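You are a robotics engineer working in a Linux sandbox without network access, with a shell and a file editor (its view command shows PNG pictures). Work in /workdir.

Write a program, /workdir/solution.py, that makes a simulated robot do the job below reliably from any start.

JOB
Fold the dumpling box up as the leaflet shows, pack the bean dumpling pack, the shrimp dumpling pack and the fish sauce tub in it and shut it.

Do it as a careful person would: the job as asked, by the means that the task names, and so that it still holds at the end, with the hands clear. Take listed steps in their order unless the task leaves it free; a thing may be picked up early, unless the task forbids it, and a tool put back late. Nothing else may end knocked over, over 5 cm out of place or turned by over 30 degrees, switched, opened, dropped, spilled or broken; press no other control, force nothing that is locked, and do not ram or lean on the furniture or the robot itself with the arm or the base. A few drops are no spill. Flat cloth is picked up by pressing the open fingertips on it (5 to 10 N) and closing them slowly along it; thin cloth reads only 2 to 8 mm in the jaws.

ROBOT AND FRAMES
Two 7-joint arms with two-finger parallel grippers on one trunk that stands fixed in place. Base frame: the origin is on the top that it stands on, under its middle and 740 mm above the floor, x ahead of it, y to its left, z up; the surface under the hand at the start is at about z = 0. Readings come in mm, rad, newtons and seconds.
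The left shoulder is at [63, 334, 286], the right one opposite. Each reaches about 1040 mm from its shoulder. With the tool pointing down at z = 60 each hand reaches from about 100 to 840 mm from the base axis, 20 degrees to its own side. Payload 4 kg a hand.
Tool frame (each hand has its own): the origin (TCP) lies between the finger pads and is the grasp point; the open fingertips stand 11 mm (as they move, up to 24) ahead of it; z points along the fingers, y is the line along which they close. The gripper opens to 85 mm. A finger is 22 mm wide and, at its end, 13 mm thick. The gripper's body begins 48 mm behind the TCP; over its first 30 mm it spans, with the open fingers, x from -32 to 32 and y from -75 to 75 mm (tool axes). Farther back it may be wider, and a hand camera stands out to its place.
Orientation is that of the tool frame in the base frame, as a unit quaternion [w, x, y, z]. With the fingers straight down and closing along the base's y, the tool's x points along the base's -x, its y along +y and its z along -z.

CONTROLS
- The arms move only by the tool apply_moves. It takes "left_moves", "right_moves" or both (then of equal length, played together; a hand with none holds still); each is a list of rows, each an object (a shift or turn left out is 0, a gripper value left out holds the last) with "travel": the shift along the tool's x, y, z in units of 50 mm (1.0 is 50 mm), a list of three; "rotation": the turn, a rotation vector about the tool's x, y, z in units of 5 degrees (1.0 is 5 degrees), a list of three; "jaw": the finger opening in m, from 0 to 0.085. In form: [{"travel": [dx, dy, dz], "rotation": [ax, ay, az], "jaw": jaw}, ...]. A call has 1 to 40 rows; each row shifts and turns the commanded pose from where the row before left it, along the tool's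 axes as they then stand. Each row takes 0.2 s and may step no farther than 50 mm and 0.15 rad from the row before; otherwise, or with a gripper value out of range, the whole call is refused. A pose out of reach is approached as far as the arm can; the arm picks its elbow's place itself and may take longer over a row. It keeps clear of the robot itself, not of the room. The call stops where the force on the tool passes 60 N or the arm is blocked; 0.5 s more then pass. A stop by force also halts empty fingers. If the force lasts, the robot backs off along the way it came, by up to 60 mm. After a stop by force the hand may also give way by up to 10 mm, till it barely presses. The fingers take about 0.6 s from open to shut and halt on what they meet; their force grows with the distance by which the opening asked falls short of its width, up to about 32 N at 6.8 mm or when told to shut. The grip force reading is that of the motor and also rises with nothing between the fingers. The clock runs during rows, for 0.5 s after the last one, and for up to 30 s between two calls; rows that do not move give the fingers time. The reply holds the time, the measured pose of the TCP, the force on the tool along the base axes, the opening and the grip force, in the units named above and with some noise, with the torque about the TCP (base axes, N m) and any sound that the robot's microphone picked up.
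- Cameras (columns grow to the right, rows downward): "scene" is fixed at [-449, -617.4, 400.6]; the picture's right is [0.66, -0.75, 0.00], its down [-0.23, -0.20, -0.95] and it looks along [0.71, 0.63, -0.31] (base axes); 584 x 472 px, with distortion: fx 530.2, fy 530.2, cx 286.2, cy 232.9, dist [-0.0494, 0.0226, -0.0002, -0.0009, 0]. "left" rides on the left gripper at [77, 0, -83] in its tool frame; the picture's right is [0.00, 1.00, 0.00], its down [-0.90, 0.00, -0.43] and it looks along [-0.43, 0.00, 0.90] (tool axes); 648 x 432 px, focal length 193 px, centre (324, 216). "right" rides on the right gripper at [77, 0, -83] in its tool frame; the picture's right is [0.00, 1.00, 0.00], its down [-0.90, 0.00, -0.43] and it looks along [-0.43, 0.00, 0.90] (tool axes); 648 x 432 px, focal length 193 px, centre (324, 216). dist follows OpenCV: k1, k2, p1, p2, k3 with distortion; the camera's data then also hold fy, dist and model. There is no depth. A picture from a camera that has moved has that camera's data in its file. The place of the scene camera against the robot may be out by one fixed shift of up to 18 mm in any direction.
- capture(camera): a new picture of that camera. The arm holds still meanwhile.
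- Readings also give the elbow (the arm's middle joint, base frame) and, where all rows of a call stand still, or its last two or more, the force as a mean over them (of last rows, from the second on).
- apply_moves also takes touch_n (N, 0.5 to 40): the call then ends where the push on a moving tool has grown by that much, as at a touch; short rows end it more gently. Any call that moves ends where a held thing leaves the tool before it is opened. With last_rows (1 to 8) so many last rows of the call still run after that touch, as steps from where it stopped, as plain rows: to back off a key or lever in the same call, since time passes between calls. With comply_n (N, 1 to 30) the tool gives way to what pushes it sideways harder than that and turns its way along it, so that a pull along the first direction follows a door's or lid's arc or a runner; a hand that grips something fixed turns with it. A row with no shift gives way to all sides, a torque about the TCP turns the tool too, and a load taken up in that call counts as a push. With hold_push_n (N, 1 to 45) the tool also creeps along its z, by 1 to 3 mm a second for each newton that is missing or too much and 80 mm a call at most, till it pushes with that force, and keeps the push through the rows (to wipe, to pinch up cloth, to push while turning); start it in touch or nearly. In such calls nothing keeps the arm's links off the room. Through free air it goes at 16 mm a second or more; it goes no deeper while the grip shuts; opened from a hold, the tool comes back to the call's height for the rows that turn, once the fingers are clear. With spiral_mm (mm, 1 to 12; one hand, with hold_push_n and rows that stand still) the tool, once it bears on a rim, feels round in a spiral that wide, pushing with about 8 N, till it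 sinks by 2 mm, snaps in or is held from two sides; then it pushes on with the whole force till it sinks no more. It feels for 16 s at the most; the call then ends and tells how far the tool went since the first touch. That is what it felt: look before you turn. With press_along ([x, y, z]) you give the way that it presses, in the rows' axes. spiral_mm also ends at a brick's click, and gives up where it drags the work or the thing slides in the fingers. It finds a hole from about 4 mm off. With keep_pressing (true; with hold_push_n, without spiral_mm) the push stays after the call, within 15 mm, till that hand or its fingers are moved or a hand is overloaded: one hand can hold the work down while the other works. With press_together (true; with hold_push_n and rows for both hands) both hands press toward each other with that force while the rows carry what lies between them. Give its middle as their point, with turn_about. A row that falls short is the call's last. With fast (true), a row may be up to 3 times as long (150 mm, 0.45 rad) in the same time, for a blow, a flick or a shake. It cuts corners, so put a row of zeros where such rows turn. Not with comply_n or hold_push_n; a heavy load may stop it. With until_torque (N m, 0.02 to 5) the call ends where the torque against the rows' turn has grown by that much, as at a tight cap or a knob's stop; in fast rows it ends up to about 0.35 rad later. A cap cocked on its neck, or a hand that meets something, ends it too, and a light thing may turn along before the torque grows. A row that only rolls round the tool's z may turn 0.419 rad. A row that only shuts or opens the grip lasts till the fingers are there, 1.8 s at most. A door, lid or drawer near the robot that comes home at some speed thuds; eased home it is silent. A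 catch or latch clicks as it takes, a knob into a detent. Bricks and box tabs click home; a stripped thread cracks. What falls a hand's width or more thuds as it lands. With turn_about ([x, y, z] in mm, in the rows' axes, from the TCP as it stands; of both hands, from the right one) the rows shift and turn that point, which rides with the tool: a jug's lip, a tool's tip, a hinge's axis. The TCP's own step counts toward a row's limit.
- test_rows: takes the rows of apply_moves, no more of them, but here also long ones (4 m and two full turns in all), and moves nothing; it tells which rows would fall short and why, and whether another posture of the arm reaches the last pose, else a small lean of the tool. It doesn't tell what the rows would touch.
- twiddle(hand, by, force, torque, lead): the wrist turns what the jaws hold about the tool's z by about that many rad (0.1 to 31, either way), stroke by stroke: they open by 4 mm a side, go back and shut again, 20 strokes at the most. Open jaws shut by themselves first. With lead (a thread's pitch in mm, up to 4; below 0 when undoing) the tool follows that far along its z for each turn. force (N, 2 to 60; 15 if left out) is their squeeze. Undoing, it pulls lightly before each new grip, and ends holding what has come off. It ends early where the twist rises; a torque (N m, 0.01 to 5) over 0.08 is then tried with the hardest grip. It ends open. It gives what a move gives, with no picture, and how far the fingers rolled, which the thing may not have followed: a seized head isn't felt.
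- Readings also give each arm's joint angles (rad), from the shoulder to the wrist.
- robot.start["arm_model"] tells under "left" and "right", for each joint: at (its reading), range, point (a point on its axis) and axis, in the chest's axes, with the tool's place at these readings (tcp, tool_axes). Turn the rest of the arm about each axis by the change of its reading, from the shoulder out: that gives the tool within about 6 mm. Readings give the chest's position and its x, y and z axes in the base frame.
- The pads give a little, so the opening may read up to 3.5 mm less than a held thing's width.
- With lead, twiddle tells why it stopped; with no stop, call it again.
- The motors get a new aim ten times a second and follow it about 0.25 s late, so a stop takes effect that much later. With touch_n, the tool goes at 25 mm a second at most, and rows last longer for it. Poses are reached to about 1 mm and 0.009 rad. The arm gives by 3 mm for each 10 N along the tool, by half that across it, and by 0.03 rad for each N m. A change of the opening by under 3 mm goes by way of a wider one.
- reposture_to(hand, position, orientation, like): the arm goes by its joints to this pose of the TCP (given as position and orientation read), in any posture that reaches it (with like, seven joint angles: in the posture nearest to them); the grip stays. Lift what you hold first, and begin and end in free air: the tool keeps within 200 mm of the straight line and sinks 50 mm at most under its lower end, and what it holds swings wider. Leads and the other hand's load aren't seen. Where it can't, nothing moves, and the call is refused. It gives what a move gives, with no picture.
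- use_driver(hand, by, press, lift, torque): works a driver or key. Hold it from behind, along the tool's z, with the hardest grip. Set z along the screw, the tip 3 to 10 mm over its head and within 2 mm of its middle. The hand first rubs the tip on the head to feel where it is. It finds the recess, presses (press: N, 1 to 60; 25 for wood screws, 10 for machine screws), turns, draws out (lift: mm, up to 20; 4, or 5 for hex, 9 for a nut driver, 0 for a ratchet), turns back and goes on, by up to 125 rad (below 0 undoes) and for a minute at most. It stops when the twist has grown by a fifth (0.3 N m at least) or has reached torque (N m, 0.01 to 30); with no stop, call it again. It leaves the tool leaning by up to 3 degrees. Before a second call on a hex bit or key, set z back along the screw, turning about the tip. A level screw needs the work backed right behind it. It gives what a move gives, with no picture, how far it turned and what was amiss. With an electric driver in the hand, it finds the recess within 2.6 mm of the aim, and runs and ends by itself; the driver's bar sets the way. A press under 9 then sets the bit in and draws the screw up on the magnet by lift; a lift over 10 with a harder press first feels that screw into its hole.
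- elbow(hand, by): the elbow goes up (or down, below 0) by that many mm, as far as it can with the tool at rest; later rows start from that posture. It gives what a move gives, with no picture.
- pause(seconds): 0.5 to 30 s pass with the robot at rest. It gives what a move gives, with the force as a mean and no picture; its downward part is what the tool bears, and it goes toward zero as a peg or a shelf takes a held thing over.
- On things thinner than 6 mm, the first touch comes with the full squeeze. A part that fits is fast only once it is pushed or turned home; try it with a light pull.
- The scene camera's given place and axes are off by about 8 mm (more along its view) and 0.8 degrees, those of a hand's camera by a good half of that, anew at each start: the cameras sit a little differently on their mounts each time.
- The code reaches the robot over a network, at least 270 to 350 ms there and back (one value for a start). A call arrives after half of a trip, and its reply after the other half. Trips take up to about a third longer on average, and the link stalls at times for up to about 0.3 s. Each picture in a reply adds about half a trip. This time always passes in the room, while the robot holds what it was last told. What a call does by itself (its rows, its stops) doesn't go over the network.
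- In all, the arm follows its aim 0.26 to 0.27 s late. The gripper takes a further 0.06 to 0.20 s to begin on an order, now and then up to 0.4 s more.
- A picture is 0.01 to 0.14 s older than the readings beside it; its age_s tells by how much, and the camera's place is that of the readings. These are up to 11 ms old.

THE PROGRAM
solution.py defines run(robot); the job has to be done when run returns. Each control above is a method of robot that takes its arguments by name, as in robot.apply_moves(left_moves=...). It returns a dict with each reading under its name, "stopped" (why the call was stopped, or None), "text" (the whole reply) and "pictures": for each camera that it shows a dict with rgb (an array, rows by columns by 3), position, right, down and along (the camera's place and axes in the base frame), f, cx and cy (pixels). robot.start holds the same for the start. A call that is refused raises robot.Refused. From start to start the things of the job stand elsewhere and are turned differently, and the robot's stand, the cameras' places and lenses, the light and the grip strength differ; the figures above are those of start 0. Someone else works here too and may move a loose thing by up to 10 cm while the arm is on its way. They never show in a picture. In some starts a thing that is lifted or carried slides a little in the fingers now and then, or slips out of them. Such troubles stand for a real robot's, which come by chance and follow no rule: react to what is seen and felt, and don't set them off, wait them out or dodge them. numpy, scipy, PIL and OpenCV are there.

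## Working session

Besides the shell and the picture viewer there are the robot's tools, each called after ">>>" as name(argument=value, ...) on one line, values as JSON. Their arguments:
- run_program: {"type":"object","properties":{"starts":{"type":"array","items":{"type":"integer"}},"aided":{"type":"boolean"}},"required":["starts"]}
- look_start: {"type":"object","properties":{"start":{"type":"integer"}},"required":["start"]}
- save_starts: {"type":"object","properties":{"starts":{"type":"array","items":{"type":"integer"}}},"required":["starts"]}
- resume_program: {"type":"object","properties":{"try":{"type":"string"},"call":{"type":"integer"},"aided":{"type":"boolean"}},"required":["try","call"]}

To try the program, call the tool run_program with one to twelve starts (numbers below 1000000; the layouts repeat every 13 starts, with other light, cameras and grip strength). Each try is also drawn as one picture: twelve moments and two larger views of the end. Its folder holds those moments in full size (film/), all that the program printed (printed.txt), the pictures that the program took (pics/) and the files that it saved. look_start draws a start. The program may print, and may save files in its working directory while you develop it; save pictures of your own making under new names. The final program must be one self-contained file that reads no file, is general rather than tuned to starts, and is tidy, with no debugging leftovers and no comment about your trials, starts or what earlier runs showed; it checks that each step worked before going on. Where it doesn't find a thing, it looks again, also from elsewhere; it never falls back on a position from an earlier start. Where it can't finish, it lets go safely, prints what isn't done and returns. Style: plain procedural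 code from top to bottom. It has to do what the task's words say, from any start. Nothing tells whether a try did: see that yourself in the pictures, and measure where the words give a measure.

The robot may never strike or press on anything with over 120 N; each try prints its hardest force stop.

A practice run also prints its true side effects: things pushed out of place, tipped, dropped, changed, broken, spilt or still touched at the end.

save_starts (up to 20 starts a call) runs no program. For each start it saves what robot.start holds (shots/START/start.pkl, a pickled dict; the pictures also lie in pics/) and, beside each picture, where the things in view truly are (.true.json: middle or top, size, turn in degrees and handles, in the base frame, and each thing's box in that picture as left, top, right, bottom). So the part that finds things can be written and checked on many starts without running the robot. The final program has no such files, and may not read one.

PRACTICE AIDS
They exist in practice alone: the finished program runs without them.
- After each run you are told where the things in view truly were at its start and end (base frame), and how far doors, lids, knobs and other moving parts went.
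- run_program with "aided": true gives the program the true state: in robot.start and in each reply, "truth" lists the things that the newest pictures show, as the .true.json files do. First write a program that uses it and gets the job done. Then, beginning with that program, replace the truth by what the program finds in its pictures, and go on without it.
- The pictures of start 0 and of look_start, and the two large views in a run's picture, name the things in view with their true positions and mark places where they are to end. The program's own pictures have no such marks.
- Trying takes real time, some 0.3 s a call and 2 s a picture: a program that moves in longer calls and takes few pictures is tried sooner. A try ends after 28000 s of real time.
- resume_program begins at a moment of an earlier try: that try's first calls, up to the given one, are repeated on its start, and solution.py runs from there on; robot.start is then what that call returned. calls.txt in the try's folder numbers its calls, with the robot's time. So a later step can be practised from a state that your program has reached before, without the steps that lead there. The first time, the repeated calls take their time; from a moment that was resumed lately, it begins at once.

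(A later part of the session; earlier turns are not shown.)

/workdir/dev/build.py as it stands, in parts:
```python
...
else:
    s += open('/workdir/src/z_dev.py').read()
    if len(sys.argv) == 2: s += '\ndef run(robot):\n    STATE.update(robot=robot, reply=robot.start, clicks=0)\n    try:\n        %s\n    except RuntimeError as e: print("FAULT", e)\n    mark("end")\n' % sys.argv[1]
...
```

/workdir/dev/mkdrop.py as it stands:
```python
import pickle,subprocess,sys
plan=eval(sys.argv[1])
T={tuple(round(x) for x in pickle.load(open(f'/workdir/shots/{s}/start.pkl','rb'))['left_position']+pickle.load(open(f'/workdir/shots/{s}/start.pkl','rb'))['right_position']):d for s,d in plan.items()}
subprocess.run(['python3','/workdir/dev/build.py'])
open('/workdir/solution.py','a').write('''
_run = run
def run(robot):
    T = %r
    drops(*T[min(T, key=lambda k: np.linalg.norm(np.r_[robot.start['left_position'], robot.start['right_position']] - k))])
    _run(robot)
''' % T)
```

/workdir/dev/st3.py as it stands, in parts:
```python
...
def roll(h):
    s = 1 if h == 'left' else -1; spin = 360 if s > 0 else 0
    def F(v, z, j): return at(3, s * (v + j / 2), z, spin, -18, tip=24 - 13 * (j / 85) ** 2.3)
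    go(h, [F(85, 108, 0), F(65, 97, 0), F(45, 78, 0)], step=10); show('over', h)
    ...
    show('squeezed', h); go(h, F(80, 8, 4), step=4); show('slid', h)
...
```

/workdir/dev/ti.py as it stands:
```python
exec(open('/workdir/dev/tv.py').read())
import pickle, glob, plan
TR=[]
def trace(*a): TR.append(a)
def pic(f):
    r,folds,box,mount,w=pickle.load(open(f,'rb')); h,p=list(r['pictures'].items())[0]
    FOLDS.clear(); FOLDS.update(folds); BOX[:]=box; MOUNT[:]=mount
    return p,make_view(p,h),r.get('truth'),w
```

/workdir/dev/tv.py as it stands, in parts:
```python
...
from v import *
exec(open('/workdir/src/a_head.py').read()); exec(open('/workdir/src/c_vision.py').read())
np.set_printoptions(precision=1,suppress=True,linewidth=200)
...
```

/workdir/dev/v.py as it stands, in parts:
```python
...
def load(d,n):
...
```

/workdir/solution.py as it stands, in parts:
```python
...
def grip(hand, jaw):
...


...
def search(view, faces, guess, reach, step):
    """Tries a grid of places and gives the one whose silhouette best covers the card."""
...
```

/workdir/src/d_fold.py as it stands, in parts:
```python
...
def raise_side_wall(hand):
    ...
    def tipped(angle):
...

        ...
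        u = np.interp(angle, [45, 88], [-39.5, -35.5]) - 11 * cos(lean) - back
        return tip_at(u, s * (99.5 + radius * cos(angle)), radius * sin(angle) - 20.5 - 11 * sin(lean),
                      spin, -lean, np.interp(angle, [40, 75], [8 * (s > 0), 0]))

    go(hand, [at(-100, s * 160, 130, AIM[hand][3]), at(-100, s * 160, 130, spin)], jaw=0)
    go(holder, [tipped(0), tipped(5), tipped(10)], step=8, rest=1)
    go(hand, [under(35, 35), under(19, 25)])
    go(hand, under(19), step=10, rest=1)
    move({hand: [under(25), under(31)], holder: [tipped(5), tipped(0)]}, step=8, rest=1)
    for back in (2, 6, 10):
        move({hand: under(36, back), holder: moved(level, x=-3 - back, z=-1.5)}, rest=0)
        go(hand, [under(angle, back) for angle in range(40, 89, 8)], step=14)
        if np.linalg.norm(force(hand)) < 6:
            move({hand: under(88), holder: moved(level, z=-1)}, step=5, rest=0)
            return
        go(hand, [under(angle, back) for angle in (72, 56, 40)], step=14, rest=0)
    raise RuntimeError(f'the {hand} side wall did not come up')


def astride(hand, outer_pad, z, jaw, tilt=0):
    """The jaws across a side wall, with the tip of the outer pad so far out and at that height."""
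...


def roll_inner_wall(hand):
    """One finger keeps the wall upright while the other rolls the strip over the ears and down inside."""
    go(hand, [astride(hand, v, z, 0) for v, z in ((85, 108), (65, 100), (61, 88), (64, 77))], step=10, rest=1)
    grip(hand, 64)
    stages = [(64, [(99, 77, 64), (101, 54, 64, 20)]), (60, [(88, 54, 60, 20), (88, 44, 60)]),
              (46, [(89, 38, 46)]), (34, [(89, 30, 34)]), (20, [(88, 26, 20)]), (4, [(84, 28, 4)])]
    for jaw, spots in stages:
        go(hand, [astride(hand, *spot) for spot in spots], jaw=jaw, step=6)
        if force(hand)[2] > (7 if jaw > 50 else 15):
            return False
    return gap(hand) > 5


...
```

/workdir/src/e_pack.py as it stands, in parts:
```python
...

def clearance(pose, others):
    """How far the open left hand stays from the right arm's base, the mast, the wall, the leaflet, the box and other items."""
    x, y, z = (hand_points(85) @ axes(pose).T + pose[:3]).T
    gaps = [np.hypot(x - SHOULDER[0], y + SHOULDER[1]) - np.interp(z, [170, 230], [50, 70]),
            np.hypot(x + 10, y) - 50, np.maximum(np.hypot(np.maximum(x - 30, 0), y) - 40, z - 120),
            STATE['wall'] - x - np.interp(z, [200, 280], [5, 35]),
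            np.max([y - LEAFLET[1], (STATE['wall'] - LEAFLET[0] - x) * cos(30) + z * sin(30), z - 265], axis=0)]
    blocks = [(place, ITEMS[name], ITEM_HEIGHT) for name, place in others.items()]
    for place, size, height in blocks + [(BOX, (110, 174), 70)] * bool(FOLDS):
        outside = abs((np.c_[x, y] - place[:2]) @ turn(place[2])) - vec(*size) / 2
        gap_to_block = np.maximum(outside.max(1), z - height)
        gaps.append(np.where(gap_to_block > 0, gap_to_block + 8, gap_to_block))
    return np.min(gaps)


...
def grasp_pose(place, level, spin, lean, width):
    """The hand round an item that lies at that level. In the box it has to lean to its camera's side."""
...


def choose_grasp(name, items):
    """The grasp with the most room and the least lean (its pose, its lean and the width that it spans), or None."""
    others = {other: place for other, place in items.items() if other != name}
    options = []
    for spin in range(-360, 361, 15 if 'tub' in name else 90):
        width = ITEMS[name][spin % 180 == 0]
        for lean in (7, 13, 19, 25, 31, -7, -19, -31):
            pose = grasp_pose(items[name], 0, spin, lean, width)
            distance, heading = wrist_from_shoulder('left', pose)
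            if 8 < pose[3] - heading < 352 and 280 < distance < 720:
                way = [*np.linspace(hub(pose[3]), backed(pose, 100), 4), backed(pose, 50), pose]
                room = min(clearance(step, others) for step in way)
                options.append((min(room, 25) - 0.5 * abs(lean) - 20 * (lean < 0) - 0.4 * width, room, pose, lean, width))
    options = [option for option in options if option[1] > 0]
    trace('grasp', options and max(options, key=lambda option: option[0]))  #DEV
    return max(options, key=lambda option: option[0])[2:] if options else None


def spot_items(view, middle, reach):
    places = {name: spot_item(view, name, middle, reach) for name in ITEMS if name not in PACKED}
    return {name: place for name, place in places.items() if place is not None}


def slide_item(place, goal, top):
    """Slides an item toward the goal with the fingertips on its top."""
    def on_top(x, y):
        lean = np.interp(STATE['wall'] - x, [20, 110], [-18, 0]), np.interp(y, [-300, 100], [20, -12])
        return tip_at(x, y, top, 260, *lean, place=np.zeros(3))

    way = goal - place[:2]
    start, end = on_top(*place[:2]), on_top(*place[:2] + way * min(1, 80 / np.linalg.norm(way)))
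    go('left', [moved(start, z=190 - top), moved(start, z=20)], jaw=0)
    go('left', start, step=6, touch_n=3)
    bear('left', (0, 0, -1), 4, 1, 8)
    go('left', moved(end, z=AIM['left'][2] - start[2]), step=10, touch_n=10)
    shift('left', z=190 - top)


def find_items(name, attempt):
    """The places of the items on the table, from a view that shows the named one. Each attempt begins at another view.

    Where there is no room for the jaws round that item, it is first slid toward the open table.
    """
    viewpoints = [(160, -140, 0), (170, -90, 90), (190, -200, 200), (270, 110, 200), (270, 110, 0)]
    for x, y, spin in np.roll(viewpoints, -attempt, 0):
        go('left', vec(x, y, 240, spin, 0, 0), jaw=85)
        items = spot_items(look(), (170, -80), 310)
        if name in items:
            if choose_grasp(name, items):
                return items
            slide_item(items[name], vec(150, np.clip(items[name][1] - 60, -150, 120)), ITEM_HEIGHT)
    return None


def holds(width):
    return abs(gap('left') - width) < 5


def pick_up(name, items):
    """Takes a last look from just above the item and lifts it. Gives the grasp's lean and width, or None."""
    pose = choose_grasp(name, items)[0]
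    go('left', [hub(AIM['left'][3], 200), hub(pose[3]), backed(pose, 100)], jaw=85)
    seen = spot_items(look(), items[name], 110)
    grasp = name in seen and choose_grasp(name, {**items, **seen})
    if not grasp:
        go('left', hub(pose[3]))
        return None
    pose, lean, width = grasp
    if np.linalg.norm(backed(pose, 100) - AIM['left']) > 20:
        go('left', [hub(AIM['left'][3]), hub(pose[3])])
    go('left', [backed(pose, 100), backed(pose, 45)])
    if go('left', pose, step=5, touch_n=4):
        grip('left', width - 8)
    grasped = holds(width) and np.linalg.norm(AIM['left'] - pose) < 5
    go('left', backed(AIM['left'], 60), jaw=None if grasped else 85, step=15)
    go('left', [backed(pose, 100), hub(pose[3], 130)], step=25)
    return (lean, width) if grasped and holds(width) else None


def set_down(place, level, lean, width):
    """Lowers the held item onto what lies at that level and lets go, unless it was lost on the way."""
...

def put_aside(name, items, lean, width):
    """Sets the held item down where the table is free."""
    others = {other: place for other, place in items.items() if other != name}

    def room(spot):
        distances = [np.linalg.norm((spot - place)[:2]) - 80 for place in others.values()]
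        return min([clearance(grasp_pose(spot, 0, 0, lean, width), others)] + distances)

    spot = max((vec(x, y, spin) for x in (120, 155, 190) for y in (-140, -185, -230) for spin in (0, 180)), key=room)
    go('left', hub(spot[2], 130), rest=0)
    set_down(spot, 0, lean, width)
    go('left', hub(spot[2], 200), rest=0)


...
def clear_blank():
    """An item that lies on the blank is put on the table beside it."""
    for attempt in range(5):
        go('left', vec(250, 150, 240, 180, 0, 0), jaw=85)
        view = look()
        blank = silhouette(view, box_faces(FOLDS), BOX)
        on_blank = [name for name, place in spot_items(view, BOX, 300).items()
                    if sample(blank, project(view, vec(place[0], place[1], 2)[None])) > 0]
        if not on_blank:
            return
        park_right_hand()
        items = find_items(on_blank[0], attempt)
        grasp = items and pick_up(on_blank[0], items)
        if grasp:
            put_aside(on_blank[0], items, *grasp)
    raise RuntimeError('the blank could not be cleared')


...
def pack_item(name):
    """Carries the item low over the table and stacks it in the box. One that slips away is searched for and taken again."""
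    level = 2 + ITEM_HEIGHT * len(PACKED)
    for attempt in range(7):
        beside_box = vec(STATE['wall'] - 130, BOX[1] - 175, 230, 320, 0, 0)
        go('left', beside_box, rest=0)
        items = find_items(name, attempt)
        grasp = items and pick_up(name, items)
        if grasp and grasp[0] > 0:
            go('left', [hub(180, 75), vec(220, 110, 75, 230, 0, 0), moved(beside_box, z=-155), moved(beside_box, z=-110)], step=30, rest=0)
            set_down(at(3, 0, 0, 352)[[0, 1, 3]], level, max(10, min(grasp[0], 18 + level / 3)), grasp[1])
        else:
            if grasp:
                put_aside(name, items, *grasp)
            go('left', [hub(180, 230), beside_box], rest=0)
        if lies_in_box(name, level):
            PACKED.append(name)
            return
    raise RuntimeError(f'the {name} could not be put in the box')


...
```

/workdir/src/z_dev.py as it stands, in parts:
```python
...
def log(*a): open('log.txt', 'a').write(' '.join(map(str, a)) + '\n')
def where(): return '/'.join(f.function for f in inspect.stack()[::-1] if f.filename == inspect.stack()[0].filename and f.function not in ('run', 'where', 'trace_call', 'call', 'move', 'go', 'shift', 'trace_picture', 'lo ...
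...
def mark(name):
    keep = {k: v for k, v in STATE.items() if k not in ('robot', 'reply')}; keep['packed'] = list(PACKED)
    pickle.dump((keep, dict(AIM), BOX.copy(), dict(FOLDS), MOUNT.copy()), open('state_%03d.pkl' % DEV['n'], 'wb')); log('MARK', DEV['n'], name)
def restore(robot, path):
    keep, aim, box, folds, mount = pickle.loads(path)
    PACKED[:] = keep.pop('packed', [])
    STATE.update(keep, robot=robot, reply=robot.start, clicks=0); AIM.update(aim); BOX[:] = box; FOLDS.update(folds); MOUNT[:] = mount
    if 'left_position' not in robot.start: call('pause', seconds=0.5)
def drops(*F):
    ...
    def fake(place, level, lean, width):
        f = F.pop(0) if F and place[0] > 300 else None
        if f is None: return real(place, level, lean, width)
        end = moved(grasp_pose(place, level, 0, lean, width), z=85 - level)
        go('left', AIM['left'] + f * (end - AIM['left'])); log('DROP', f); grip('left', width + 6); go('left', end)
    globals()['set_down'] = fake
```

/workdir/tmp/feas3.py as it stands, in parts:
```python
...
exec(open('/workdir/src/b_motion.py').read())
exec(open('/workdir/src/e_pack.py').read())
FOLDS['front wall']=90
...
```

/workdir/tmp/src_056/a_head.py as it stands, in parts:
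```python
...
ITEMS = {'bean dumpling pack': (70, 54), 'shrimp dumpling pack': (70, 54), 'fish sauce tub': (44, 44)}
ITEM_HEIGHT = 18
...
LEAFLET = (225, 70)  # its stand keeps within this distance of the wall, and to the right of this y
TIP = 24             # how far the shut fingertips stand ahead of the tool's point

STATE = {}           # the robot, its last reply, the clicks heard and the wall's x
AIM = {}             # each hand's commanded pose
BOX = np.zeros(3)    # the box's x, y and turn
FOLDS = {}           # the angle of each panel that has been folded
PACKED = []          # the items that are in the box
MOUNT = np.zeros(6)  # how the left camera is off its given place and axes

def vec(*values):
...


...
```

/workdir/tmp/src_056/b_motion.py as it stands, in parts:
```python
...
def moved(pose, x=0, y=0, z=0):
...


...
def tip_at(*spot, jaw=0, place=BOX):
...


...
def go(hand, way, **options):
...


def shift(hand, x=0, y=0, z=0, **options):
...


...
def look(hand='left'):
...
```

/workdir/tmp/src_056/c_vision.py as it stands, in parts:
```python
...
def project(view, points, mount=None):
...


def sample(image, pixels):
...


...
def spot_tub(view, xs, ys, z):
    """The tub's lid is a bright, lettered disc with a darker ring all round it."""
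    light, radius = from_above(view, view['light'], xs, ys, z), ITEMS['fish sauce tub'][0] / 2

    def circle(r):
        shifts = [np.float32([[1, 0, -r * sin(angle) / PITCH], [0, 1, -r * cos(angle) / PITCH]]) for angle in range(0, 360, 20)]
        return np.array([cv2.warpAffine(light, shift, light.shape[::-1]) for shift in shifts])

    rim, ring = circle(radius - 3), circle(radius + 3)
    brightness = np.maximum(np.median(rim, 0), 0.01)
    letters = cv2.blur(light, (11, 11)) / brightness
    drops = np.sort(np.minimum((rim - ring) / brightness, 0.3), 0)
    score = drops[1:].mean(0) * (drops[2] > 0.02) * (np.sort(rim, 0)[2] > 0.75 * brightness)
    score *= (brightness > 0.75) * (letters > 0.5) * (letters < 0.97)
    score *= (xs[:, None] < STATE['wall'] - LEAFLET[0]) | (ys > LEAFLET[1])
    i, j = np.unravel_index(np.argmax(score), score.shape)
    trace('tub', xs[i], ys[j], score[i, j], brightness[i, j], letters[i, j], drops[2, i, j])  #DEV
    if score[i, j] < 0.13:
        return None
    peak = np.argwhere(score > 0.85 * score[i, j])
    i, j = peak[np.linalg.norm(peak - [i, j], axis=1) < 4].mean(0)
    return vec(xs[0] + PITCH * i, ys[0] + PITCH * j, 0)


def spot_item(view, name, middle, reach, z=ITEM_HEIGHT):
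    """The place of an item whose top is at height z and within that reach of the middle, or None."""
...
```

```bash
cd /workdir && cp -r src tmp/src_063 && python3 - <<'E'
import re
def sub(path, a, b, n=1):
    s=open(path).read(); assert s.count(a)>=1, a
    open(path,'w').write(s.replace(a,b) if n==0 else s.replace(a,b,n))
H='src/a_head.py'; P='src/e_pack.py'; F='src/d_fold.py'; V='src/c_vision.py'
sub(H,"PACKED = []          # the items that are in the box\n","SEEN = {}            # where each item that is still to be packed was last seen\nPACKED = []          # the items that are in the box\n")
sub(P,"def clearance(pose, others):","def clearance(pose, name):")
sub(P,"blocks = [(place, ITEMS[name], ITEM_HEIGHT) for name, place in others.items()]","blocks = [(place, ITEMS[other], ITEM_HEIGHT) for other, place in SEEN.items() if other != name]")
sub(P,"def choose_grasp(name, items):","def choose_grasp(name):")
sub(P,"""    others = {other: place for other, place in items.items() if other != name}
    options = []""","    options = []")
sub(P,"grasp_pose(items[name], 0, spin, lean, width)","grasp_pose(SEEN[name], 0, spin, lean, width)")
sub(P,"clearance(step, others)","clearance(step, name)")
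sub(P,'''    places = {name: spot_item(view, name, middle, reach) for name in ITEMS if name not in PACKED}
    return {name: place for name, place in places.items() if place is not None}
''','''    """Notes the places of the items that the view shows, and gives their names."""
    places = {name: spot_item(view, name, middle, reach) for name in ITEMS if name not in PACKED}
    names = [name for name, place in places.items() if place is not None]
    SEEN.update({name: places[name] for name in names})
    return names
''')
s=open(P).read()
a=s.index('def find_items'); b=s.index('def holds')
s=s[:a]+'''def find_item(name, attempt):
    """Looks for the item from several sides, beginning at another one with each attempt.

    Where there is no room for the jaws round it, it is first slid toward the open table.
    """
    viewpoints = [(160, -140, 0), (170, -90, 90), (190, -200, 200), (270, 110, 200), (270, 110, 0)]
    for x, y, spin in np.roll(viewpoints, -attempt, 0):
        go('left', vec(x, y, 240, spin, 0, 0), jaw=85)
        if name in spot_items(look(), (170, -80), 310):
            if choose_grasp(name):
                return True
            slide_item(SEEN[name], vec(150, np.clip(SEEN[name][1] - 60, -150, 120)))
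    return False


'''+s[b:]
open(P,'w').write(s)
sub(P,"def slide_item(place, goal, top):","def slide_item(place, goal):")
sub(P,"tip_at(x, y, top, 260","tip_at(x, y, ITEM_HEIGHT, 260")
sub(P,"moved(start, z=190 - top)","moved(start, z=170)")
sub(P,"shift('left', z=190 - top)","shift('left', z=170)")
sub(P,"def pick_up(name, items):","def pick_up(name):")
sub(P,"pose = choose_grasp(name, items)[0]","pose = choose_grasp(name)[0]")
sub(P,'''    seen = spot_items(look(), items[name], 110)
    grasp = name in seen and choose_grasp(name, {**items, **seen})
''','''    grasp = name in spot_items(look(), SEEN[name], 110) and choose_grasp(name)
''')
sub(P,"def put_aside(name, items, lean, width):","def put_aside(name, lean, width):")
sub(P,'''    others = {other: place for other, place in items.items() if other != name}

    def room(spot):
        distances = [np.linalg.norm((spot - place)[:2]) - 80 for place in others.values()]
        return min([clearance(grasp_pose(spot, 0, 0, lean, width), others)] + distances)
''','''    def room(spot):
        distances = [np.linalg.norm((spot - place)[:2]) - 80 for other, place in SEEN.items() if other != name]
        return min([clearance(grasp_pose(spot, 0, 0, lean, width), name)] + distances)
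''')
sub(P,'''    set_down(spot, 0, lean, width)
''','''    set_down(spot, 0, lean, width)
    SEEN[name] = spot + [0, 0, 90 * (width > 60)]
''')
sub(P,'''        on_blank = [name for name, place in spot_items(view, BOX, 300).items()
                    if sample(blank, project(view, vec(place[0], place[1], 2)[None])) > 0]
''','''        on_blank = [name for name in spot_items(view, BOX, 300) if sample(blank, project(view, vec(*SEEN[name][:2], 2)[None])) > 0]
''')
sub(P,'''        items = find_items(on_blank[0], attempt)
        grasp = items and pick_up(on_blank[0], items)
''','''        grasp = find_item(on_blank[0], attempt) and pick_up(on_blank[0])
''')
sub(P,"put_aside(on_blank[0], items, *grasp)","put_aside(on_blank[0], *grasp)")
sub(P,'''        items = find_items(name, attempt)
        grasp = items and pick_up(name, items)
        if grasp and grasp[0] > 0:
''','''        grasp = find_item(name, attempt) and pick_up(name)
        if grasp and grasp[0] > -10:
''')
sub(P,"put_aside(name, items, *grasp)","put_aside(name, *grasp)")
sub(P,"            PACKED.append(name)\n","            PACKED.append(name)\n            SEEN.pop(name, None)\n")
sub(V,"score *= (brightness > 0.75) * (letters > 0.5) * (letters < 0.97)","score *= (brightness > np.where(xs[:, None] > STATE['wall'] - 105, 0.55, 0.75)) * (letters > 0.5) * (letters < 0.97)")
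sub(V,"score *= (xs[:, None] < STATE['wall'] - LEAFLET[0]) | (ys > LEAFLET[1])","score *= (xs[:, None] > TABLE_EDGE) & ((xs[:, None] < STATE['wall'] - LEAFLET[0]) | (ys > LEAFLET[1]))")
sub(H,"TIP = 24 ","TABLE_EDGE = -70     # the x of its near edge\nTIP = 24 ")
sub(H,"TABLE_EDGE = -70     # the x of its near edge","TABLE_EDGE = -70     # the x at which the table begins")
sub(F,'''    go(hand, [astride(hand, v, z, 0) for v, z in ((85, 108), (65, 100), (61, 88), (64, 77))], step=10, rest=1)
''','''    inward = [astride(hand, v, z, 0) for v, z in ((85, 114), (65, 100), (61, 88), (64, 77))]
    if not go(hand, [moved(AIM[hand], z=14)] + inward, step=10, rest=1, touch_n=15):
        return False
''')
sub(F,"holder: [tipped(5), tipped(0)]}","holder: [tipped(5), moved(tipped(0), z=-3)]}")
sub(F,"moved(level, x=-3 - back, z=-1.5)","moved(level, x=-3 - back, z=-3)")
sub('src/z_dev.py',"keep['packed'] = list(PACKED)","keep['packed'] = list(PACKED); keep['seen'] = dict(SEEN)")
sub('src/z_dev.py',"PACKED[:] = keep.pop('packed', [])","PACKED[:] = keep.pop('packed', []); SEEN.update(keep.pop('seen', {}))")
E
cat dev/tv.py | head -20; cat > tmp/feas4.py <<'E'
exec(open('/workdir/dev/ti.py').read())
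exec(open('/workdir/src/b_motion.py').read())
exec(open('/workdir/src/e_pack.py').read())
FOLDS['front wall']=90
for w in (500,450):
    STATE['wall']=w; BOX[:]=w-54,345+1.1*(500-w),0
    for y in (-140,-185,-230):
        out=''
        for x in (120,155,190):
            for n,yaws in (('bean dumpling pack',(0,90)),('fish sauce tub',[0])):
                for yaw in yaws:
                    SEEN.clear(); SEEN[n]=vec(x,y,yaw)
                    g=choose_grasp(n); out+=' %3d/%d'%g[1:] if g else '   --  '
            out+=' |'
        print(w,y,out)
E
python3 tmp/feas4.py
```

```text
import sys,time; sys.path.insert(0,'/workdir/dev')
from v import *
exec(open('/workdir/src/a_head.py').read()); exec(open('/workdir/src/c_vision.py').read())
np.set_printoptions(precision=1,suppress=True,linewidth=200)
def tr(T,n):
    for t in T or []:
        if t['name']==n: return vec(*t['centre'][:2],wrap(t['yaw']+90*(n=='dumpling box')))
def paint(p,view,faces=None,place=None):
    im=p['rgb'][...,::-1].copy()
    m=np.zeros_like(im); m[view['card']]=(0,128,255); m[view['green']]=(0,200,0); m[view['plain']]=(200,200,200); m[view['bean dumpling pack']]=(0,255,255); m[view['shrimp dumpling pack']]=(0,0,255)
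    if faces is not None:
        for x,y in project(view,placed(outline_points(view,faces,place),place)): cv2.circle(m,(int(round(x)),int(round(y))),1,(255,0,0),-1)
    return m
500 -140    7/54  13/54   7/44 |   7/54   7/54   7/44 |   7/54   7/54   7/44 |
500 -185    7/54  19/54   7/44 |   7/54   7/54   7/44 |   7/54   7/54   7/44 |
500 -230   19/54  25/54   7/44 |   7/54   7/54   7/44 |   7/54   7/54   7/44 |
450 -140    7/54  13/54   7/44 |   7/54   7/70   7/44 |   7/54   7/70   7/44 |
450 -185    7/54  19/54   7/44 |   7/54   7/70   7/44 |   7/54   7/70   7/44 |
450 -230   19/54  25/54   7/44 |   7/70   7/54   7/44 |  -7/54  -7/70   7/44 |
```

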